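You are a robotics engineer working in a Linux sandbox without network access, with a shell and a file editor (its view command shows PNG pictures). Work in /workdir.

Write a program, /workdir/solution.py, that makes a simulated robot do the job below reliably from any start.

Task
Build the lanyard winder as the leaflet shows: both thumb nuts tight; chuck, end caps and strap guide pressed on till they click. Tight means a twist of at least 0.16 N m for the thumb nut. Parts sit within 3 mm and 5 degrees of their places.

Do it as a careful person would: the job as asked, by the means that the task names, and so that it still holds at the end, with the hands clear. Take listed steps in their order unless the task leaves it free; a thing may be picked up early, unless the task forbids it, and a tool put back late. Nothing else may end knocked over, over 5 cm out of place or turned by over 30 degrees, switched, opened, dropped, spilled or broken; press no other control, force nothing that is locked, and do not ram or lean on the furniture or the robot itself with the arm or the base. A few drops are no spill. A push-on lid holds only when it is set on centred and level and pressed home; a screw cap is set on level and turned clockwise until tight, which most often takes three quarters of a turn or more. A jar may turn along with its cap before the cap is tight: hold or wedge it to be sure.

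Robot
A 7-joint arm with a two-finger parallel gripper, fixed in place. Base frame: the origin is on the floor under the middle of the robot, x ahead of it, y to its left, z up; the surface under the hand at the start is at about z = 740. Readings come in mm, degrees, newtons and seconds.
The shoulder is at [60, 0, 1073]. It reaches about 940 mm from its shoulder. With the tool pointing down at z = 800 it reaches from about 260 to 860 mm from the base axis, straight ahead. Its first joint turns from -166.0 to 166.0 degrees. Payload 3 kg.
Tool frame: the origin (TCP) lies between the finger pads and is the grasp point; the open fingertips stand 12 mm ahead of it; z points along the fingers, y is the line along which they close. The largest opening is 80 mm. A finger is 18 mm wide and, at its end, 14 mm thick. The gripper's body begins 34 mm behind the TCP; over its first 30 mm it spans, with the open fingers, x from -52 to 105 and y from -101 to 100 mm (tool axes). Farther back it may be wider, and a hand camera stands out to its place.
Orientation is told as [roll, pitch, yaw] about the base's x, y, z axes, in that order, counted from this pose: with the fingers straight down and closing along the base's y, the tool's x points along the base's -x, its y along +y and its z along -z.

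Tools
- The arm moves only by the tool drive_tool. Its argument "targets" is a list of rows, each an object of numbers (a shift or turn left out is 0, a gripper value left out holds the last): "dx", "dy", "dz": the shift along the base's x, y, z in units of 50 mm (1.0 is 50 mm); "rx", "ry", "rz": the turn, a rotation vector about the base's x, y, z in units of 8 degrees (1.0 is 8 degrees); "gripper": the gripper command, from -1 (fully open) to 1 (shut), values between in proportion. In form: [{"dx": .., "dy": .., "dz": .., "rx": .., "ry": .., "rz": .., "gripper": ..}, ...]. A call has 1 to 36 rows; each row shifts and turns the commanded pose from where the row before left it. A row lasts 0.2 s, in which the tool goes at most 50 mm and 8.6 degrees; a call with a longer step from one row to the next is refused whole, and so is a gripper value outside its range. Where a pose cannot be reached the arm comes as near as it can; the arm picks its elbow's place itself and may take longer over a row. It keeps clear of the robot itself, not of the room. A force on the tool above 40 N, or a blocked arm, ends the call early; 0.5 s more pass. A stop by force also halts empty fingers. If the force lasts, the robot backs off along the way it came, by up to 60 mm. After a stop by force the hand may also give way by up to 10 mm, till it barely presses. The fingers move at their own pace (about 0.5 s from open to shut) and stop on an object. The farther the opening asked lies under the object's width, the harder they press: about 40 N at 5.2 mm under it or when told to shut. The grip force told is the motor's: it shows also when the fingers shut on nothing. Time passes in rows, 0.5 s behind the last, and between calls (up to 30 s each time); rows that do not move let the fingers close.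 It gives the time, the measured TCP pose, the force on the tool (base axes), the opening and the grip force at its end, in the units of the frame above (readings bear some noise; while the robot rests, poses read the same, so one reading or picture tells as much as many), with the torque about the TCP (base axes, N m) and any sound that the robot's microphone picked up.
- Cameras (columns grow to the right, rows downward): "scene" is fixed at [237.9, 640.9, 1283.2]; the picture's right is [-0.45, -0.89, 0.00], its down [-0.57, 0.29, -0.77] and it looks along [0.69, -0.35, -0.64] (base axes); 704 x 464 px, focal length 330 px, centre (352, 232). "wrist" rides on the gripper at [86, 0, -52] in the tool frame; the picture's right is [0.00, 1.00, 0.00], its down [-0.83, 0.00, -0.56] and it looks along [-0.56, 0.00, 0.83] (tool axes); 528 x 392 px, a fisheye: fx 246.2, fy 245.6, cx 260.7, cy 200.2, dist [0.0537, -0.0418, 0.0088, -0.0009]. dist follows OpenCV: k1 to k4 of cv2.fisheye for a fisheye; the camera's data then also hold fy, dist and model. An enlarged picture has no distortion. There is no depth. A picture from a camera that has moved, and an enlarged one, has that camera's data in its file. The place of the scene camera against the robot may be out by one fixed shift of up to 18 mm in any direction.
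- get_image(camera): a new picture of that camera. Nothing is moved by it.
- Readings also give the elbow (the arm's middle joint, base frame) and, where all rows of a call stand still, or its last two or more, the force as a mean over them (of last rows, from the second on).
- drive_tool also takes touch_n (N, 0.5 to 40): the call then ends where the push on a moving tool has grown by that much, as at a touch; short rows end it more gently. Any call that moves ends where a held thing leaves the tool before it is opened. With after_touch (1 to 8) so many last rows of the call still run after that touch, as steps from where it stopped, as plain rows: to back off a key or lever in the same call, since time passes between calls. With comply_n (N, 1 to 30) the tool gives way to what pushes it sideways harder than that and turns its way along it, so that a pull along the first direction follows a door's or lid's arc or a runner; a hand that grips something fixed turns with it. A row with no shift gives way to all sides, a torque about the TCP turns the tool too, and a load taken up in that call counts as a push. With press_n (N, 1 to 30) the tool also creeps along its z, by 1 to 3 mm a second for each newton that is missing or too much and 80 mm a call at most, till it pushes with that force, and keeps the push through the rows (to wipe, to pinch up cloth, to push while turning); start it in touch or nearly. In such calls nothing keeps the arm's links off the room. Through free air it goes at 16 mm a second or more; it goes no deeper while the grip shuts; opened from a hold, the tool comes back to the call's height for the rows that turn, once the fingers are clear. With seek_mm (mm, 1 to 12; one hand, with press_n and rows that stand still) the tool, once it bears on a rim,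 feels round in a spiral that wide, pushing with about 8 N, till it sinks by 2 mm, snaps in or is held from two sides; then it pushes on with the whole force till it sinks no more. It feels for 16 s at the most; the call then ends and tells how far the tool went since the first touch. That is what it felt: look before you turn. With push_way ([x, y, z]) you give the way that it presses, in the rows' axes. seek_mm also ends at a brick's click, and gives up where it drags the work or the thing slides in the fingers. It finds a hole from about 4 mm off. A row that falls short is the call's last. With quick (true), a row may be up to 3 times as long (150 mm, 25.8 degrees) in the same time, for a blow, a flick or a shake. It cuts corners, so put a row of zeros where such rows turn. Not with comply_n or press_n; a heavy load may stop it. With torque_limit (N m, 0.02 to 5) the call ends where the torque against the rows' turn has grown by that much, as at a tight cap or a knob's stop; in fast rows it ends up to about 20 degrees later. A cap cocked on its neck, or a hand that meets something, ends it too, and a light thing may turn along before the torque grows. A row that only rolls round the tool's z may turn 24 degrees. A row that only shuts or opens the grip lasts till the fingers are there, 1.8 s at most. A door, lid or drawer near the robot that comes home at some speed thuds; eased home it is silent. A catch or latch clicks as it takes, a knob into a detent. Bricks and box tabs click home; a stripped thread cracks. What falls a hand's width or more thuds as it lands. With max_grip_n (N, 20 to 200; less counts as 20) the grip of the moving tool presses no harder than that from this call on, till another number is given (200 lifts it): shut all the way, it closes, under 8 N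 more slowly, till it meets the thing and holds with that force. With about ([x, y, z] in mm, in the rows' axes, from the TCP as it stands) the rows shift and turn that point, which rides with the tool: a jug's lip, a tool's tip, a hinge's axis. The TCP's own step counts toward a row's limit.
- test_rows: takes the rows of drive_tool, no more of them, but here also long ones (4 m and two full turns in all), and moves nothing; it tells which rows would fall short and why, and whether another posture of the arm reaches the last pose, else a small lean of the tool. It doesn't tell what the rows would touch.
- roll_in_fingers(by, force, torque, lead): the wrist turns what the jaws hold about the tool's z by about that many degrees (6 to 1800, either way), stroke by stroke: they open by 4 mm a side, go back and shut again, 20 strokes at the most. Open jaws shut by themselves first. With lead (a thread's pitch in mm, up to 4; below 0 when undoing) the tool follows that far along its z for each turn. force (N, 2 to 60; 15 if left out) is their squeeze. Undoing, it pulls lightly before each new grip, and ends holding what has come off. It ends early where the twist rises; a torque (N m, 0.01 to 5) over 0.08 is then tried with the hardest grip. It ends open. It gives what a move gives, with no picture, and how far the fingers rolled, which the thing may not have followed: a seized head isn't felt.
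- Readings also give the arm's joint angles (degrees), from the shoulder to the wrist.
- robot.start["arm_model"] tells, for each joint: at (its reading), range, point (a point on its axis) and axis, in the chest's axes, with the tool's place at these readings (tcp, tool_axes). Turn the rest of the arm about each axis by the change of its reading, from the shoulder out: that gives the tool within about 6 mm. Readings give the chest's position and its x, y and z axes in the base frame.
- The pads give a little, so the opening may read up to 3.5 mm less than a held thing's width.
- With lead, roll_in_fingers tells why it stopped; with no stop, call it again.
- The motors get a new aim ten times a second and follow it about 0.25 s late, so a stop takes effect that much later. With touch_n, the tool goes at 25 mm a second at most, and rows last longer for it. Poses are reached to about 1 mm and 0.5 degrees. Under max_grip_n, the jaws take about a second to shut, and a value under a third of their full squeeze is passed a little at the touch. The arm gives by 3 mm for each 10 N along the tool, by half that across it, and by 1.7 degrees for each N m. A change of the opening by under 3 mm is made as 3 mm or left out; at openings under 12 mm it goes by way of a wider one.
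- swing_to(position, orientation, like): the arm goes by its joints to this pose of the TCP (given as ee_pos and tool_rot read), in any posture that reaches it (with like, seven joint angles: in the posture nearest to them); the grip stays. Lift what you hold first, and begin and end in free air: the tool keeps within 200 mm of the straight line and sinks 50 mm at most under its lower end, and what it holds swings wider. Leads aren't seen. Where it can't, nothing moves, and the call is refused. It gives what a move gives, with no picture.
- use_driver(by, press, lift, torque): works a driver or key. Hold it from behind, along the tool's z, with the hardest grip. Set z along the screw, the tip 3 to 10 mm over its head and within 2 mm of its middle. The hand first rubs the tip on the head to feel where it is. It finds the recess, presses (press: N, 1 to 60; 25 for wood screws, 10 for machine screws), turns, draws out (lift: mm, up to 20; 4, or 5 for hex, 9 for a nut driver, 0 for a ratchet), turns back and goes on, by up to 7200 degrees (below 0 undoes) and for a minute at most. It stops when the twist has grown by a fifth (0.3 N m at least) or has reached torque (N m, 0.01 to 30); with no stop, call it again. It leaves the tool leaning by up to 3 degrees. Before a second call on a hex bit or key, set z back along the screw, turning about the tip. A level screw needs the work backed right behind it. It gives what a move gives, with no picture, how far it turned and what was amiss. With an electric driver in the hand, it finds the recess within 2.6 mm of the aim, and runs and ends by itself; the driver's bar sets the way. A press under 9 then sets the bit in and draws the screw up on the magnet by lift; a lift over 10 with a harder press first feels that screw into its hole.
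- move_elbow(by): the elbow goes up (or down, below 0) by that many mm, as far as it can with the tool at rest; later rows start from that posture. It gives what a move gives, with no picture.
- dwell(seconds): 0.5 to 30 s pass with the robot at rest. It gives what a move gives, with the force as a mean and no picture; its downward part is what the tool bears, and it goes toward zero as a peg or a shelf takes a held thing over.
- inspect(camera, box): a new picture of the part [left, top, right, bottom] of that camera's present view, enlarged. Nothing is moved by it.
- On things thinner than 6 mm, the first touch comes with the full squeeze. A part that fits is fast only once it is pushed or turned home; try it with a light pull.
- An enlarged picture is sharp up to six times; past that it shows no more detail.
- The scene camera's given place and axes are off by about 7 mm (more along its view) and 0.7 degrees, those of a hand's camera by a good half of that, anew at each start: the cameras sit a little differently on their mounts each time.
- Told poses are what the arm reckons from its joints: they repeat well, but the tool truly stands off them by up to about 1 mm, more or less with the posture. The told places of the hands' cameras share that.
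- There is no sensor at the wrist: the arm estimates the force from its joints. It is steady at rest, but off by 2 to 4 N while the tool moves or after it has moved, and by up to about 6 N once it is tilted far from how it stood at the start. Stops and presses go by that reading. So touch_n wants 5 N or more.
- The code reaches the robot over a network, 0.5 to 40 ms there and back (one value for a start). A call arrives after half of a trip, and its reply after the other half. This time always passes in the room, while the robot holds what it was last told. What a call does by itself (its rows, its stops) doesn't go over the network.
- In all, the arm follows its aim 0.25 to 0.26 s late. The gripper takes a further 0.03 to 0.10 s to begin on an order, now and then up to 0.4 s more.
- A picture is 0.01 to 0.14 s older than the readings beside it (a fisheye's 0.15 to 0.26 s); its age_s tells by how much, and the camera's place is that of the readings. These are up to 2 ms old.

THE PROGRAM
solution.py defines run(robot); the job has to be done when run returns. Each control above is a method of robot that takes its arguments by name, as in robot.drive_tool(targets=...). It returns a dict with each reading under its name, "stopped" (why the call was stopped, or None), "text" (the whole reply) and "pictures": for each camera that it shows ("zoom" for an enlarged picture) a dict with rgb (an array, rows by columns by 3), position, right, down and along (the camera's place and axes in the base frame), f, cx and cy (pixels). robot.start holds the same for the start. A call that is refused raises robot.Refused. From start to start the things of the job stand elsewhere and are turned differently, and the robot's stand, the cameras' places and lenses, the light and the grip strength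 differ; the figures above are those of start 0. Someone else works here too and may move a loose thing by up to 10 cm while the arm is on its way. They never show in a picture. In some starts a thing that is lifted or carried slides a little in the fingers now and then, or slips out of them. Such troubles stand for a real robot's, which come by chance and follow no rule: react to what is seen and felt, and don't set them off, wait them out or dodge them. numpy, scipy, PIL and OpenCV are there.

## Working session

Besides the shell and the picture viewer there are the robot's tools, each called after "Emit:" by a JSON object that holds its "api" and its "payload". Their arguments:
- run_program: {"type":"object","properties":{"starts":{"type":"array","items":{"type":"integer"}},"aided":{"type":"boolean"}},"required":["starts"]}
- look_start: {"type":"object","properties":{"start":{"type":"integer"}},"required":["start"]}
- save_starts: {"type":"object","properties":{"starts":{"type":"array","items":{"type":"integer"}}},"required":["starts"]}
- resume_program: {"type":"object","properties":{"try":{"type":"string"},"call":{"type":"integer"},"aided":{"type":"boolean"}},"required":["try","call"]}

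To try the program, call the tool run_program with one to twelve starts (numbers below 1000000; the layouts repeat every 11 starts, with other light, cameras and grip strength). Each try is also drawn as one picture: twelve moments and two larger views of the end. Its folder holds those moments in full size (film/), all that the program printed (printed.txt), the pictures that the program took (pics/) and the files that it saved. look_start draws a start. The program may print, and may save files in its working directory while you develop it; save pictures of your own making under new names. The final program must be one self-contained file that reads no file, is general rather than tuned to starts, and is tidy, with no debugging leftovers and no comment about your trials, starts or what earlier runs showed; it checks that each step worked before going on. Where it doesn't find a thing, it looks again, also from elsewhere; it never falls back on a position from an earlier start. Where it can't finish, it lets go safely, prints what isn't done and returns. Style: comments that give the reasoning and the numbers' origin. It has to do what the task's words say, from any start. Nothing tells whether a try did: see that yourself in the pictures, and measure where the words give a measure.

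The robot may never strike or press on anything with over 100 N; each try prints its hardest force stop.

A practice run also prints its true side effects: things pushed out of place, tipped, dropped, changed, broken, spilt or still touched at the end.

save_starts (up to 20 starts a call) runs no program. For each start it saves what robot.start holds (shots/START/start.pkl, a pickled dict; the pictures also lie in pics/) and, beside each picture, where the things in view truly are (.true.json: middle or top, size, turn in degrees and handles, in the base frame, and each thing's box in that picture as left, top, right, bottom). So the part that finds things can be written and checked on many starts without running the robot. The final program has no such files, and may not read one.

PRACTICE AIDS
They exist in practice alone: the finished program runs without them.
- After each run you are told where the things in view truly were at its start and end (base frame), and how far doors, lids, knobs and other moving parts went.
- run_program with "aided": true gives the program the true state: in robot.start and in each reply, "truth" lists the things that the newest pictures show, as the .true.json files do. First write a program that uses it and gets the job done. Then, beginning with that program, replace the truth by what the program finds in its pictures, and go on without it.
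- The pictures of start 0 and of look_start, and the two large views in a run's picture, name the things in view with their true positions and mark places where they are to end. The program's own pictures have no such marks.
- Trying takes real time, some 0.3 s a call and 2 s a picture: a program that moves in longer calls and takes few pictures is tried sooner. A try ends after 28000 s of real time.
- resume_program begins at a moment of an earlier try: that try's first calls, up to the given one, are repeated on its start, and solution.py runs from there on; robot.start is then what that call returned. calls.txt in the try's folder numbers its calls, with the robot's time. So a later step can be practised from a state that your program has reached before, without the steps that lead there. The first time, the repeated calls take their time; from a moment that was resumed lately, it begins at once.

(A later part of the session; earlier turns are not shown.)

```bash
cd /workdir
cat dev/pics.py; cat src/80_job.py
```

```text
import glob,cv2,sys,numpy as np
d='/workdir/runs/'+sys.argv[1]; lo,hi=int(sys.argv[2]),int(sys.argv[3])
calls=[l.split() for l in open(d+'/calls.txt')]
ins=[int(c[0]) for c in calls if c[3]=='inspect']
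fs=sorted(glob.glob(d+'/pics/*_zoom.png'),key=lambda f:int(f.split('/')[-1].split('_')[0]))
ims=[]
for n,f in zip(ins,fs):
    if lo<=n<=hi:
        print(n,f)
        im=cv2.imread(f)[::-1,::-1].astype(float); im=np.clip(im*150/np.percentile(im,70),0,255).astype(np.uint8)
        im=cv2.resize(im,(400,400)); cv2.putText(im,str(n),(5,390),0,0.8,(255,255,255),2); ims.append(im)
ims+=[ims[0]*0]*(-len(ims)%3)
cv2.imwrite('/workdir/v/ends.png',np.vstack([np.hstack(ims[k:k+3]) for k in range(0,len(ims),3)]))


# ---------------------------------------------------------------- the job

TRIES = 8  # A slip or a part that has been moved costs a step two or three tries.


class Job:
    """Looks, fetches and fits, and checks each step before the next."""

    def __init__(self, robot):
        self.arm = Arm(robot)
        self.scene = Scene(self.arm.shoulder)
        self.held = None  # The part in the fingers, with its pose in the tool's frame.
        self.width = 0.0  # That part's width between the pads.
        self.tried = None  # The last step whose part has been brought over its post.
        self.passed_over = []  # The middles of parts that the hand could not get at in the present try.
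        self.in_vain = []  # Where a part has been sought, or reached for, since one last came to hand.
        # A picture that shows too little can also fail a fit by its numbers; a fresh look mends that too.
        self.troubles = (Setback, robot.Refused, ValueError, IndexError, cv2.error)

    # ------------------------------------------------ getting about

    def boxes(self):
        boxes = hand_boxes(self.arm.opening)
        return np.concatenate([boxes, boxes_round(self.held.kind, self.held.pose)]) if self.held else boxes

    def check_hold(self):
        """The pads give by up to 3.5 mm; jaws that have shut further have lost the part."""
        if self.held and self.arm.opening < self.width - 4.5:
            part, self.held = self.held, None
            place = self.scene.surface_under(apply(self.arm.pose @ part.pose, part.kind.middle))
            self.scene.loose.append(Part(part.kind, part.kind.resting(place, 0)))
            # Jaws that haven't met have caught the part by a thin end, or a post: neither may be carried off.
            if self.arm.opening > 3:
                self.lower_and_open()
            raise Slipped(f'the {part.kind.name} left the fingers')

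    def lower_and_open(self):
        """Lowers what is between the jaws by feel, just where it is, lets go and comes back up."""
        arm, height = self.arm, self.arm.height
        arm.feel(raised(arm.aim, self.scene.table - height))
        self.held = None
        arm.grip(self.width + 8)
        self.lift(max(height - arm.height, 2))

    def travel(self, goal):
        """Goes to a pose in free air by a way that has been checked for room."""
        legs = route(self.scene, self.arm.pose, goal, self.boxes())
        if legs is None:
            raise Setback('there is no clear way')
        for end, step in legs:
            arrived = self.descend(end, step) if end[2, 3] < self.arm.height - 3 else self.arm.move(end, step)
            self.check_hold()
            if not arrived or np.linalg.norm(difference(self.arm.pose, end)[0]) > 12:
                raise Setback(f'the arm was held up ({self.arm.reply["stopped"]})')

    def descend(self, end, step):
        """A leg downward; tells whether it got to its end.

        The tallest part is 50 mm high and may have been moved under the hand unseen, so from 55 mm over
        the table on the hand goes at 20 mm a second and stops at a touch.
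        """
        arm = self.arm
        drop = arm.height - end[2, 3]
        if drop > 20:
            arm.raise_elbow()
        low = self.scene.table + 55 - apply(end, box_corners(self.boxes()))[..., 2].min()
        if low <= 0:
            return arm.move(end, step)
        return (low >= drop or arm.move(between(end, arm.aim, low / drop), step)) and arm.move(end, 4, touch_n=10)

    def lift(self, height):
        """Straight up, and gently at first, since the hand may be close to things."""
        start = self.arm.aim
        self.arm.drive([raised(start, rise) for rise in (2, 5, *np.arange(10, height, 10), height) if rise <= height])
        self.check_hold()

    # ------------------------------------------------ looking

    def survey(self):
        """Finds the plate, the leaflet, the table's ends and the parts, and calibrates the camera."""
        arm, scene = self.arm, self.scene
        self.find_plate()
        # The leaflet's top is 270 mm up and behind the plate; this pose is 350 mm up and in front of both.
        back = scene.plate @ turn(z=180 * (scene.plate[:2, 1] @ (scene.plate[:2, 3] - arm.shoulder[:2]) < 0))
        arm.move(tool_pose(apply(back, (0, -150, 350)), heading(back[:, 1])), 40)
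        arm.rest()
        wide, whole = arm.look(), arm.enlarge(apply(back, (0, 0, 30)), 240)
        scene.plate = fit_plate(whole, PLATE, scene.plate)[0]
        scene.leaflet = search_pose(wide, [LEAFLET_RULES], back @ shift(y=190),
                                    [(200, 7), (110, 5), None, None, None, (20, 2)], axes=back, blur=1.5)[0]
        # The table is some 1200 mm long.
        scene.ends = [self.find_end(wide, back @ turn(z=side) @ shift(x=600), 250, 15) for side in (0, 180)]
        # Views from both sides and from above tell the camera's true mount from the plate's place.
        views = [whole]
        for x, yaw, lean in ((-40, 40, 0), (100, 40, 0), (60, 0, 28), (100, -40, 0), (-40, -40, 0)):
            point = apply(scene.plate, (x, 0, 50))
            pose = aimed_at(point, 290, heading(back[:, 1]) + yaw, lean)
            if scene.clearance([pose], self.boxes())[0] > 20:
                self.travel(pose)
                arm.rest()
                views.append(arm.enlarge(point, 90))
        mount, plate, agreement = calibrate(views, arm.mount, scene.plate)
        if agreement < 0.55:
            raise Setback('the pictures of the plate do not agree')
        arm.mount, scene.plate = mount, plate
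        scene.leaflet = search_pose(whole, [LEAFLET_RULES], scene.leaflet,
                                    [(12, 1), (12, 1), None, None, None, (2.5, 0.25)], axes=back, blur=1)[0]
        for side in (0, 1):
            frame = back @ shift(y=-20) @ turn(z=180 * side)
            self.travel(aimed_at(apply(frame, (270, 0, 0)), 480, heading(back[:, 1]), 14))
            arm.rest()
            scene.ends[side] = self.find_end(arm.look(), scene.ends[side], 40, 3)
            for x in (130, 430):
                self.take_in(arm.enlarge(apply(frame, (x, 0, 0)), 250))

    def find_plate(self):
        """Looks for the plate from high up, straight ahead and then to either side."""
        arm, finds = self.arm, []
        arm.grip(80)
        arm.move(moved_to(arm.pose, (*arm.pose[:2, 3], TABLE + 380)), 30)
        for yaw in (0, -45, 45):
            arm.move(turn(z=yaw) @ tool_pose((380, 0, TABLE + 380), 0), 40)
            arm.rest()
            finds.append(find_plate(arm.look(), TABLE))
            if finds[-1][1] > 0.65:
                break
        self.scene.plate, share = max(finds, key=lambda find: find[1])
        if share < 0.25:
            raise Setback('the plate is not in sight')

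    def check_plate(self):
        """Makes sure that the winder stands where it stood; if it doesn't, finds it anew."""
        arm, scene = self.arm, self.scene
        middle = apply(scene.plate, (0, 0, 30))
        if not self.go_to_see(middle, 400):
            return
        view = arm.enlarge(middle, 260)
        plate, agreement = fit_plate(view, scene.winder, scene.plate)
        if agreement < 0.4:
            plate, agreement = fit_plate(view, scene.winder, find_plate(arm.look(), scene.table)[0])
        # One picture from this far places the posts to 1.2 mm, so a smaller change than 2 mm isn't believed.
        posts = [(*step.post, 0) for step in STEPS]
        if agreement > 0.4 and abs(apply(plate, posts) - apply(scene.plate, posts)).max() > 2:
            for part in scene.mounted:
                part.put(plate @ inverse(scene.plate) @ part.pose)
            scene.plate = plate

    @staticmethod
    def find_end(view, guess, slack, swing):
        return search_pose(view, [TABLE_END], guess, [(slack, 2.5), None, None, None, None, (swing, 0.5)],
                           axes=guess, blur=0.8)[0]

    def take_in(self, view):
        """Brings the list of loose parts up to date with a picture; gives those that it shows."""
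        sighting = Sighting(view, self.scene, self.held)
        found = sighting.parts()
        unseen = [part for part in self.scene.loose if part.kind in self.scene.unmounted() and not sighting.shows(part)]
        for part in found[:]:
            # A part cut by the picture's rim or half hidden is known better from before.
            for twin in [old for old in unseen if np.linalg.norm(old.middle - part.middle) < 8 + old.kind.radius]:
                if twin.score > part.score and not sighting.shows(part):
                    found.remove(part)
                    break
                unseen.remove(twin)
        self.scene.loose = unseen + found
        return found

    def go_to_see(self, point, distance, variant=0):
        """Brings the camera to rest where it sees a point; tells whether there is such a place."""
        for pose in viewpoints(self.scene, point, distance, self.boxes(), variant):
            if route(self.scene, self.arm.pose, pose, self.boxes()) is not None:
                self.travel(pose)
                self.arm.raise_elbow()
                self.arm.rest()
                return True
        return False

    def look_at(self, point, radius=130, variant=0):
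        """Goes to look at what lies round a point; gives the parts seen."""
        return self.take_in(self.arm.enlarge(point, radius)) if self.go_to_see(point, 2.2 * radius, variant) else []

    def track_down(self, kind, spot):
        """Looks round a spot till all parts of a kind are accounted for; a lost one may lean on something."""
        scene, views = self.scene, []

        def doubtful(part):
            """Whether a find near the spot is a poor match, or has led nowhere before."""
            tried = any(math.dist(point, part.middle) < 15 for point in self.in_vain)
            return part.kind is kind and math.dist(part.middle, spot) < 200 and (part.score < 1.0 or tried)

        for variant in range(3):
            if self.go_to_see(spot, 380, variant):
                views.append(self.arm.enlarge(spot, 180))
                self.take_in(views[-1])
                sure = [part for part in scene.loose if part.kind is kind and not doubtful(part)]
                if len(sure) >= scene.unmounted().count(kind):
                    return
        others = [part for part in scene.loose if doubtful(part) and not part.askew]
        scene.loose = [part for part in scene.loose if not doubtful(part)]
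        found = find_askew(views, scene, kind, spot) if len(views) > 1 else None
        scene.loose += [found] if found else others

    def known(self, kind):
        """The loose parts of a kind, but for those passed over; the sure and near ones come first."""
        parts = [part for part in self.scene.loose
                 if part.kind is kind and all(math.dist(part.middle, point) > 8 for point in self.passed_over)]
        return sorted(parts, key=lambda part: (part.score < 0.95, math.dist(part.middle, self.arm.pose[:3, 3])))

    def revisit(self, kind):
        """Goes to look at the known parts of a kind, since they may have been moved; gives one that is there."""
        for variant in range(4):
            known = self.known(kind)
            if not known:
                break
            aim = known[0]
            if aim.askew:
                return aim
            seen = self.look_at(aim.middle, variant=variant)
            if aim in self.scene.loose:
                self.scene.loose.remove(aim)
            # A part far from the picture's middle is seen less well, so it gets a look of its own.
            near = [part for part in self.known(kind) if part in seen and math.dist(part.middle, aim.middle) < 70]
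            if near:
                return min(near, key=lambda part: math.dist(part.middle, aim.middle))
            self.in_vain.append(aim.middle)
        return None

    def find(self, kind):
        """A loose part of this kind, just seen: where one was last seen, near there, or anywhere; or None."""
        plate = self.scene.plate
        sweep = [apply(plate, (way * x, y, 0)) for y, way in ((-170, 1), (110, -1)) for x in range(-450, 451, 225)]
        searches = [partial(self.track_down, kind, part.middle) for part in self.known(kind)[:1]]
        searches += [partial(self.look_at, point, 200) for point in sweep]
        searches += [partial(self.track_down, kind, apply(plate, (x, 0, 0))) for x in (-110, 110)]
        searches += [partial(self.look_at, point, 200, variant=1) for point in sweep]
        part = self.revisit(kind)
        while part is None and searches:
            search = searches.pop(0)
            search()
            part = self.revisit(kind)
        return part

    # ------------------------------------------------ fetching

    def look_closely(self, part, grasp):
        """The grasp's pose as a last look from just above has it; None if the part lies otherwise than it seemed."""
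        arm, scene, kind = self.arm, self.scene, part.kind
        arm.rest()
        view = arm.enlarge(part.middle, np.hypot(kind.radius, kind.height / 2) + 16)
        pose, edges, _ = max(attitudes(view, scene, kind, part.middle, 6), key=lambda fit: fit[1] - fit[2])
        # From this close a part's edges agree by 0.55 or more, and chance edges by 0.35 at most.
        if edges < 0.42:
            raise Setback(f'the {kind.name} is no longer where it was seen')
        # The grasp follows the part; it turns with it only where flat faces or the crank's handle matter.
        swing = 0.0
        if not part.upright and tilt_of(part.pose) < 160:
            swing = wrap(heading(pose[:, 2]) - heading(part.pose[:, 2]), 360 / (1 + kind.either_way))
        elif kind in (CRANK, CHUCK, GUIDE):
            swing = wrap(heading(pose[:, 0]) - heading(part.pose[:, 0]), kind.period)
        if abs(swing) > 8 or abs(tilt_of(pose) - tilt_of(part.pose)) > 20:
            part.put(pose)
            return None
        change = shift(*apply(pose, kind.middle)) @ turn(z=swing) @ shift(*-part.middle)
        part.put(pose if kind.teeth and part.upright else change @ part.pose)
        return change @ grasp.tool

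    def pick(self, part, grasp):
        """Takes a part, unless it turns out to lie otherwise than it seemed; tells whether it is held."""
< truncated lines 284-327 >
....held.put(inverse(view.tool) @ pose)
        return agreement

    def put_down(self, drop, rest, opening):
        """Sets the held part on the table, by feel, and lets go."""
        arm, scene, kind = self.arm, self.scene, self.held.kind
        self.travel(raised(drop, 30) @ inverse(self.held.pose))
        arm.rest()
        self.see_held(arm.enlarge(apply(arm.pose, self.held.middle), kind.radius + kind.height / 2 + 10))
        tool = clear_of(drop @ inverse(self.held.pose), scene.table - 1, self.width)
        if arm.move(raised(tool, 6), 5, touch_n=10):
            arm.feel(raised(tool, -1.5), 5)
        self.check_hold()
        self.held = None
        arm.grip(opening)
        scene.loose.append(Part(kind, rest, 1.0))
        self.lift(max(scene.loose[-1].top + 28 - arm.height, 20))

    def drag(self, part, touch, way):
        """Draws a part along the table, with a fingertip on its top."""
        arm = self.arm
        self.scene.shunned.append(touch.tool)
        arm.grip(touch.opening, 20)
        self.travel(hover_over(part, touch))
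        if not arm.feel(raised(touch.tool, -10), 5):
            # The arm gives by 2 to 5 mm for each 10 N, so this presses with 6 to 13 N.
            arm.move(raised(arm.aim, -3), 1.5)
            arm.move(shift(*way) @ arm.aim, 2.5, touch_n=20)
            part.put(shift(*way) @ part.pose)
        self.lift(30)

    def fetch(self, step):
        """Ends holding an upright part of the step's kind so that it can go on to its post."""
        self.passed_over, part = [], None
        for _ in range(10):
            part = part or self.find(step.kind)
            if part is None:
                self.scene.shunned.clear()
                raise Setback(f'no {step.kind.name} ' + ('lies within reach' if self.passed_over else 'is to be seen'))
            self.in_vain.append(part.middle)
            grasp = plan(self.scene, part, step)
            if grasp is None:
                dragging = plan_to_drag(self.scene, part)
                if dragging:
                    self.drag(part, *dragging)
                else:
                    self.passed_over.append(part.middle)
            elif not self.pick(part, grasp):
                continue
            elif grasp.drop is None:
                return
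            else:
                self.put_down(grasp.drop, grasp.rest, grasp.opening)
            part = None
        raise Setback(f'the {step.kind.name} would not come to hand')

    def set_aside(self):
        """Puts the held part down on a free place, in the resting attitude nearest to its own."""
        part = Part(self.held.kind, self.arm.pose @ self.held.pose)
        grasp = Grasp(self.arm.pose, self.width, min(self.width + 14, 80))
        grasp.drop = grasp.rest = settled(part)
        if plan_to_set_down(self.scene, part, [grasp], lambda pose: True) is None:
            raise Setback(f'there is no place to put the {part.kind.name} down')
        self.put_down(grasp.drop, grasp.rest, grasp.opening)

    # ------------------------------------------------ fitting

    def line_up(self, step):
        """Brings the held part to just over its post, from one picture of both; gives its seat."""
        arm, kind = self.arm, step.kind
        for _ in range(3):
            before = self.held.pose
            seat = best_seat(self.scene, step, before, self.width + 8)[0]
            if seat is None:
                raise Setback(f'the {kind.name} is held so that it cannot go on')
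            self.travel(raised(seat, step.rise + 14) @ inverse(before))
            arm.rest()
            view = arm.enlarge(apply(seat, (0, 0, step.rise + 8)), kind.radius + 45)
            self.check_hold()
            if self.see_held(view) < 0.28:
                raise Setback(f'the {kind.name} is not seen in the fingers')
            if np.linalg.norm(np.r_[difference(before, self.held.pose)]) < 4:
                break
        else:
            raise Setback(f'the {kind.name} keeps sliding in the fingers')
        plate, agreement = winder_in(view, self.scene, step.post, [(kind.solids, view.tool @ self.held.pose)])
        if agreement < 0.3:
            raise Setback('the winder is not where it was')
        seat = plate @ inverse(self.scene.plate) @ seat
        for height in (8, 3):
            if not arm.move(raised(seat, step.rise + height) @ inverse(self.held.pose), 2, touch_n=8):
                raise Setback(f'the {kind.name} met something over its post')
        return seat

    def slide_on(self, step, seat):
        """Lowers the held part on to its post till it is home, or at its thread or its catch."""
        arm, kind = self.arm, step.kind
        home = (seat @ inverse(self.held.pose))[2, 3]
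        # The thread takes the nut 8 mm over its seat, and a catch holds a part 1 to 2 mm over it. Gears and
        # rollers run loose and sink the last millimetres by themselves, while a bush may sit tight.
        near = 9.5 if kind is NUT else 1.5 if kind is BUSH else 3.5
        for force, twist in ((8, 1), (8, -2), (14, 3), (20, -4)):
            arm.feel(raised(arm.aim, home - 2 - arm.height), 7)
            self.check_hold()
            touch, short = arm.pose[:3, 3], arm.height - home
            if short < near:
                return
            if kind in (WHITE, BLUE) and 4.5 < short < 14:
                # Tooth stands on tooth, 10 mm up: try a fifth of the pitch further, to either side in turn.
                axis = arm.aim @ self.held.pose
                arm.move(raised(axis, 2) @ turn(z=twist * kind.period / 5) @ inverse(self.held.pose), 3)
            else:
                arm.seek(force)
                self.check_hold()
                # The picture may misjudge the part's height in the fingers by 3 mm. Within that, a part that
                # neither sinks nor gives way sideways is on its post, and as far down as it goes.
                seated = short < near + 3 and math.dist(touch, arm.pose[:3, 3]) < 1.5
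                if seated or arm.height - home < near:
                    return
        if arm.height - home > step.rise - 3.5:
            raise Setback(f'the {kind.name} does not find its post')

    def push(self, forces):
        """Pushes straight down, harder each time, till a snap is heard; ends with the load taken off."""
        arm = self.arm
        for force in (*forces, 12):
            # The push that overcomes the catch may stop a millimetre short, so a light one follows it.
            snapped = arm.snapped
            force = 12 if snapped else force
            # The arm gives by 5 mm for each 10 N at this reach. A stop takes the load off by itself.
            goal = raised(arm.aim, -4 - force / 2)
            if arm.feel(goal, force):
                arm.aim = goal
                arm.move(arm.pose, 5)
            if snapped:
                break

    def withdraw(self, step):
        """Lifts the hand till the fingertips, or what they hold, clear the post and the part on it."""
        top = max(step.entry, step.foot + step.kind.height) + self.scene.table
        lowest = Part(step.kind, self.arm.pose @ self.held.pose).bottom if self.held else self.arm.height - 13
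        self.lift(max(top + 15 - lowest, 5))

    def put_on(self, step):
        """Puts the held part on its post, pushes it home if it has a catch, and lets go."""
        arm, kind = self.arm, step.kind
        self.tried = step
        seat = self.line_up(step)
        arm.snapped = False
        try:
            self.slide_on(step, seat)
            if kind in PUSH_FITS:
                self.push((14, 22, 29))
            self.held = None
        finally:
            if self.held is None:
                arm.grip(self.width + 8 + 5 * (kind is ROLLER))
            self.withdraw(step)

    def see_mounted(self, step):
        """The part's pose on its post and its height over its seat; None if three looks don't show it there."""
        arm, kind = self.arm, step.kind
        point = apply(self.scene.plate, (*step.post, step.foot + kind.height / 2))
        for variant in range(3):
            if variant == 0 and np.linalg.norm(arm.pose[:3, 3] - point) < 70:
                arm.grip(max(arm.opening, 50))
                arm.rest()
            elif not self.go_to_see(point, 200, variant):
                continue
            pose, above, agreement = seen_on_post(arm.enlarge(point, kind.radius + 40), self.scene, step)
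            # A part that is there agrees by 0.55 or more, a bare post by 0.2 at most.
            if agreement > 0.36:
                return pose, above
        return None

    def come_down_to(self, step, tool):
        """Brings the empty hand to a pose on the step's post from straight above; tells whether the way was free."""
        top = self.scene.table + max(step.entry, step.foot + step.kind.height) + 10 * (step.kind is NUT)
        self.travel(raised(tool, max(top + 22 - tool[2, 3], 5)))
        return self.arm.move(tool, 3, touch_n=8)

    def press_down(self, step, pose):
        """Presses on a part's top with the fingertips, harder than the pads can hold it; tells whether it got to."""
        arm, kind = self.arm, step.kind
        opening = 0 if kind in PUSH_FITS else 10 if kind is ROLLER else 14
        tool = best_turn(self.scene, step, tool_pose(apply(pose, (0, 0, kind.height + 12.2)), heading(pose[:, 0])),
                         hand_boxes(opening))
        if tool is None:
            raise Setback(f'there is no room to press on the {kind.name}')
        arm.grip(opening)
        if not self.come_down_to(step, raised(tool, 5)):
            return False
        # No catch takes more than about 25 N, so a part that has borne 36 N without a sound was home already.
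        arm.snapped = False
        arm.feel(raised(tool, -3))
        self.push((20, 30, 36) if kind in PUSH_FITS else (25,))
        return True

    def tighten(self, step, pose, above):
        """Screws down a nut that stands `above` mm over its seat; tells whether the twist rose to TWIST."""
        arm = self.arm
        # Held 17 mm over its foot, the fingers' wider part passes over the crank's handle. Their tips
        # don't, so the strokes keep to a third of a turn that has room for the open jaws.
        home = tool_pose(apply(pose, (0, 0, 17 - above)), heading(self.scene.plate[:, 0]))
        start = best_turn(self.scene, step, home, hand_boxes(46, 29.5), STROKE)
        if start is None:
            raise Setback('there is no room to turn the thumb nut')
        arm.grip(42)
        if not self.come_down_to(step, raised(start, above)):
            return False
        stops = 0
        for _ in range(round((above + 5) / LEAD * 360 / STROKE)):
            reply = arm.note(arm.robot.roll_in_fingers(by=STROKE, force=20, torque=TWIST, lead=LEAD))
            # One stop may be a false alarm; a tight nut stops the next stroke too.
            stops = stops + 1 if 'rose to the torque' in reply['text'] else 0
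            if stops == 2:
                return True
            above = max(above - LEAD * reply['fingers rolled'] / 360, -0.5)
            # The stroke has centred the hand on the nut.
            start = moved_to(start, (*arm.pose[:2, 3], start[2, 3]))
            arm.roll_back(wrap(heading(start[:, 0]) - heading(arm.aim[:, 0]) - 90) + 90)
            arm.move(raised(start, above), 5)
        return False

    def fit(self, step):
        """Gets a part on to its post, makes it fast, and checks in a picture that it sits at its place."""
        kind = step.kind
        # After a setback over the post, the part may have come down on it all the same.
        if self.tried is not step or self.see_mounted(step) is None:
            self.fetch(step)
            self.put_on(step)
        fast = self.arm.snapped if kind in PUSH_FITS else kind is not NUT
        for remedies_left in (3, 2, 1, 0):
            seen = self.see_mounted(step)
            if seen is None:
                raise Setback(f'the {kind.name} is not on its post')
            pose, above = seen
            # A look round after a setback may have taken this very part for a loose one.
            self.scene.loose = [part for part in self.scene.loose if math.dist(part.middle[:2], pose[:2, 3]) > 12]
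            # The picture gives the height to 0.8 mm, and 3 mm are allowed.
            if fast and above < 2.2:
                self.scene.mounted.append(Part(kind, raised(pose, -above)))
                self.scene.winder += [solid.placed(*step.post, step.foot) for solid in kind.solids]
                self.arm.snapped = False
                return
            if remedies_left:
                fast = self.tighten(step, pose, above) if kind is NUT else self.press_down(step, pose)
                self.withdraw(step)
        raise Unfinished(f'the {kind.name} is on its post, but would not go home')

    # ------------------------------------------------ the whole job

    def recover(self):
        """Frees the hand after a setback and looks at what lies under it."""
        arm = self.arm
        arm.rest()
        try:
            self.check_hold()
        except Slipped:
            pass
        spot = self.scene.surface_under(arm.pose[:3, 3])
        if self.held:
            self.set_aside()
        if self.scene.off_plate(spot) < 0:
            self.check_plate()
        self.track_down(self.scene.unmounted()[0], spot)

    def persist(self, name, task):
        """Tries a task again and again, with a fresh look in between."""
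        for attempt in range(TRIES):
            try:
                if attempt and self.scene.ends:
                    self.recover()
                return task()
            except self.troubles as trouble:
                print(f'{name}: {trouble}')
        raise Unfinished(f'{name} failed {TRIES} times')

    def let_go(self):
        """Puts the held part down on a free place or, failing that, where it is."""
        try:
            self.set_aside()
        except self.troubles:
            if self.held:
                self.lower_and_open()

    def leave(self):
        """Frees the hand and takes it up and away, in front of the winder."""
        plate = self.scene.plate
        try:
            if self.held:
                self.let_go()
            if self.scene.ends:
                self.travel(tool_pose(apply(plate, (0, -140, 260)), heading(plate[:, 1])))
        except self.troubles as trouble:
            print(f'on leaving: {trouble}')


def run(robot):
    job = Job(robot)
    try:
        job.persist('the first look round', job.survey)
        for step in STEPS:
            job.persist(step.name, partial(job.fit, step))
    except Unfinished as trouble:
        print(f'Stopped: {trouble}. Not done:', '; '.join(step.name for step in STEPS[len(job.scene.mounted):]))
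    else:
        print('The winder is built: every part was seen on its seat, the nuts are tight and the push fits are home.')
    job.leave()
```

```bash
cd /workdir && awk '$2>1080 && $2<1420' runs/046_start241/calls.txt | awk '{printf "%s:%s:%s  ", $1,$2,substr($4,1,3)} END{print ""}'
```

```text
572:1080.2:dri  573:1081.3:dri  574:1083.7:dri  575:1088.7:dri  576:1089.6:dri  577:1091.7:dri  578:1092.6:dri  579:1093.6:dwe  580:1093.6:ins  581:1096.2:dri  582:1097.2:dwe  583:1097.2:ins  584:1098.4:dri  585:1099.7:dri  586:1100.4:dri  587:1102.3:dri  588:1103.3:dwe  589:1103.3:ins  590:1104.9:dri  591:1106.2:dri  592:1107.7:dri  593:1108.8:dri  594:1109.5:dri  595:1110.7:dri  596:1111.6:dri  597:1113.3:dri  598:1114.3:dri  599:1115.6:dri  600:1116.6:dwe  601:1116.6:ins  602:1118.1:dri  603:1119.2:dri  604:1122.1:dri  605:1124.0:dri  606:1126.2:dri  607:1128.0:dri  608:1129.4:dri  609:1130.9:dri  610:1131.8:dri  611:1132.8:dwe  612:1132.8:ins  613:1135.0:dri  614:1136.0:dwe  615:1136.0:ins  616:1137.4:dri  617:1138.5:dri  618:1139.2:dri  619:1141.2:dri  620:1142.2:dwe  621:1142.2:ins  622:1143.6:dri  623:1144.9:dri  624:1146.4:dri  625:1148.2:dri  626:1148.9:dri  627:1149.8:dri  628:1150.7:dri  629:1152.4:dri  630:1153.4:dri  631:1155.7:dri  632:1156.7:dwe  633:1156.7:ins  634:1158.1:dri  635:1159.2:dri  636:1162.1:dri  637:1164.0:dri  638:1166.4:dri  639:1168.2:dri  640:1169.1:dri  641:1170.6:dri  642:1171.5:dri  643:1172.5:dwe  644:1172.5:ins  645:1175.7:dri  646:1176.7:dwe  647:1176.7:ins  648:1178.6:dri  649:1180.0:dri  650:1180.7:dri  651:1182.6:dri  652:1183.6:dwe  653:1183.6:ins  654:1185.0:dri  655:1186.3:dri  656:1187.8:dri  657:1189.1:dri  658:1189.8:dri  659:1190.7:dri  660:1191.6:dri  661:1193.3:dri  662:1194.1:dri  663:1195.0:dri  664:1196.0:dwe  665:1197.6:dri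  666:1198.6:dwe  667:1198.6:ins  668:1200.7:dri  669:1201.7:dwe  670:1201.7:ins  671:1203.8:dri  672:1204.8:dwe  673:1204.8:ins  674:1208.2:dri  675:1209.2:dwe  676:1209.2:ins  677:1211.4:dri  678:1212.4:dwe  679:1212.4:ins  680:1213.8:dri  681:1215.1:dri  682:1215.8:dri  683:1217.7:dri  684:1218.7:dwe  685:1218.7:ins  686:1219.9:dri  687:1221.2:dri  688:1222.8:dri  689:1224.1:dri  690:1224.8:dri  691:1225.8:dri  692:1226.7:dri  693:1228.4:dri  694:1229.1:dri  695:1231.6:dri  696:1232.6:dwe  697:1232.6:ins  698:1234.4:dri  699:1235.5:dri  700:1237.3:dri  701:1254.4:dri  702:1255.8:dri  703:1272.8:dri  704:1274.2:dri  705:1291.3:dri  706:1292.6:dri  707:1309.5:dri  708:1311.0:dri  709:1312.0:dwe  710:1314.4:dri  711:1315.1:dri  712:1317.0:dri  713:1318.0:dwe  714:1318.0:ins  715:1319.8:dri  716:1321.7:dri  717:1322.4:dri  718:1323.9:dri  719:1324.8:dri  720:1327.3:dri  721:1328.3:dwe  722:1328.3:ins  723:1331.3:dri  724:1332.3:dwe  725:1332.3:ins  726:1334.5:dri  727:1335.5:dwe  728:1335.5:ins  729:1337.5:dri  730:1338.5:dwe  731:1338.6:ins  732:1341.9:dri  733:1342.9:dwe  734:1342.9:ins  735:1345.7:dri  736:1346.7:dwe  737:1346.8:ins  738:1348.8:dri  739:1350.2:dri  740:1350.9:dri  741:1352.8:dri  742:1353.8:dwe  743:1353.8:ins  744:1355.2:dri  745:1356.5:dri  746:1358.0:dri  747:1359.3:dri  748:1360.0:dri  749:1360.9:dri  750:1361.8:dri  751:1363.5:dri  752:1364.5:dri  753:1367.2:dri  754:1368.2:dwe  755:1368.2:ins  756:1369.7:dri  757:1370.7:dwe  758:1370.7:ins  759:1372.4:dri  760:1373.5:dri  761:1376.5:dri  762:1379.0:dri  763:1379.7:dri  764:1382.4:dri  765:1385.5:dri  766:1387.3:dri  767:1388.2:dri  768:1389.7:dri  769:1390.6:dri  770:1391.6:dwe  771:1391.6:ins  772:1393.1:dri  773:1394.1:dwe  774:1394.1:ins  775:1397.4:dri  776:1398.4:dwe  777:1398.4:ins  778:1399.8:dwe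  779:1401.9:dri  780:1403.0:dwe  781:1403.0:ins  782:1405.2:dri  783:1406.2:dwe  784:1406.2:ins  785:1408.3:dri  786:1409.3:dwe  787:1409.3:ins  788:1412.3:dri  789:1413.3:dwe  790:1413.3:ins  791:1419.3:dri  
```

```bash
cd /workdir && python dev/pics.py 046_start241 672 778 && sed -n 283,330p src/80_job.py
```

```text
673 /workdir/runs/046_start241/pics/732_zoom.png
676 /workdir/runs/046_start241/pics/735_zoom.png
679 /workdir/runs/046_start241/pics/738_zoom.png
685 /workdir/runs/046_start241/pics/744_zoom.png
697 /workdir/runs/046_start241/pics/756_zoom.png
714 /workdir/runs/046_start241/pics/774_zoom.png
722 /workdir/runs/046_start241/pics/783_zoom.png
725 /workdir/runs/046_start241/pics/786_zoom.png
728 /workdir/runs/046_start241/pics/789_zoom.png
731 /workdir/runs/046_start241/pics/792_zoom.png
734 /workdir/runs/046_start241/pics/795_zoom.png
737 /workdir/runs/046_start241/pics/798_zoom.png
743 /workdir/runs/046_start241/pics/804_zoom.png
755 /workdir/runs/046_start241/pics/816_zoom.png
758 /workdir/runs/046_start241/pics/819_zoom.png
771 /workdir/runs/046_start241/pics/833_zoom.png
774 /workdir/runs/046_start241/pics/836_zoom.png
777 /workdir/runs/046_start241/pics/839_zoom.png
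            arm.move(raised(arm.pose, 1), 1)
        arm.close()
        # A part that is only to be set down again may also be held by a rim that is a little wider, and one
        # that lay askew by whatever came between the pads; nothing in the kit is thinner than 9 mm.
        width = max(arm.opening, 9) if part.askew else grasp.width
        if not -4.5 < arm.opening - width < (2 if grasp.drop is None else 7) or arm.reply['gripper_force'] < 15:
            arm.grip(grasp.opening)
            raise Setback(f'the jaws did not close on the {kind.name}')
        scene.loose.remove(part)
        scene.shunned.clear()
        self.in_vain.clear()
        # The hand stands up to 1 mm off its aim; the jaws draw the part along only in their own direction.
        off = apply(inverse(tool), arm.pose[:3, 3]) * [1, 0, 1]
        self.held, self.width = Part(kind, gripped(part, tool @ shift(*off))), width
        self.lift(hover_over(part, grasp)[2, 3] - tool[2, 3] + 10)
        return True

    def see_held(self, view):
        """Fits the held part's pose anew, since it may have slid or swung between the pads; gives its agreement."""
        kind, pose = self.held.kind, view.tool @ self.held.pose
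        pivot, fits = apply(inverse(self.held.pose), (0, 0, 0)), []
        # A shift along the line of sight hardly shows, so the freer guesses have to fit clearly better.
        for across, along, swing, handicap in ((0, 0, 0, 0), (0, 12, 24, 0.05), (12, 12, 24, 0.1)):
            guess = search_pose(view, kind.solids, pose, [(across, 1), None, (along, 1), None, (swing, 3), None],
                                (), pivot, view.tool, blur=3)[0]
            if kind.teeth:
                guess = spin_gear(view, kind, guess, [], anew=False)
            spread = (0.4 + across / 8, 0.4, 0.25 + along / 8, 0.3, 0.7 + swing / 8, 0.3 + 6 * bool(kind.teeth))
            found, agreement = fit_pose([view], kind.shapes, guess, spread, (), pivot, view.tool)
            fits.append((agreement - handicap, agreement, found))
        _, agreement, pose = max(fits, key=lambda fit: fit[0])
        self.held.put(inverse(view.tool) @ pose)
        return agreement

    def put_down(self, drop, rest, opening):
        """Sets the held part on the table, by feel, and lets go."""
        arm, scene, kind = self.arm, self.scene, self.held.kind
        self.travel(raised(drop, 30) @ inverse(self.held.pose))
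        arm.rest()
        self.see_held(arm.enlarge(apply(arm.pose, self.held.middle), kind.radius + kind.height / 2 + 10))
        tool = clear_of(drop @ inverse(self.held.pose), scene.table - 1, self.width)
        if arm.move(raised(tool, 6), 5, touch_n=10):
            arm.feel(raised(tool, -1.5), 5)
        self.check_hold()
        self.held = None
        arm.grip(opening)
        scene.loose.append(Part(kind, rest, 1.0))
        self.lift(max(scene.loose[-1].top + 28 - arm.height, 20))
```

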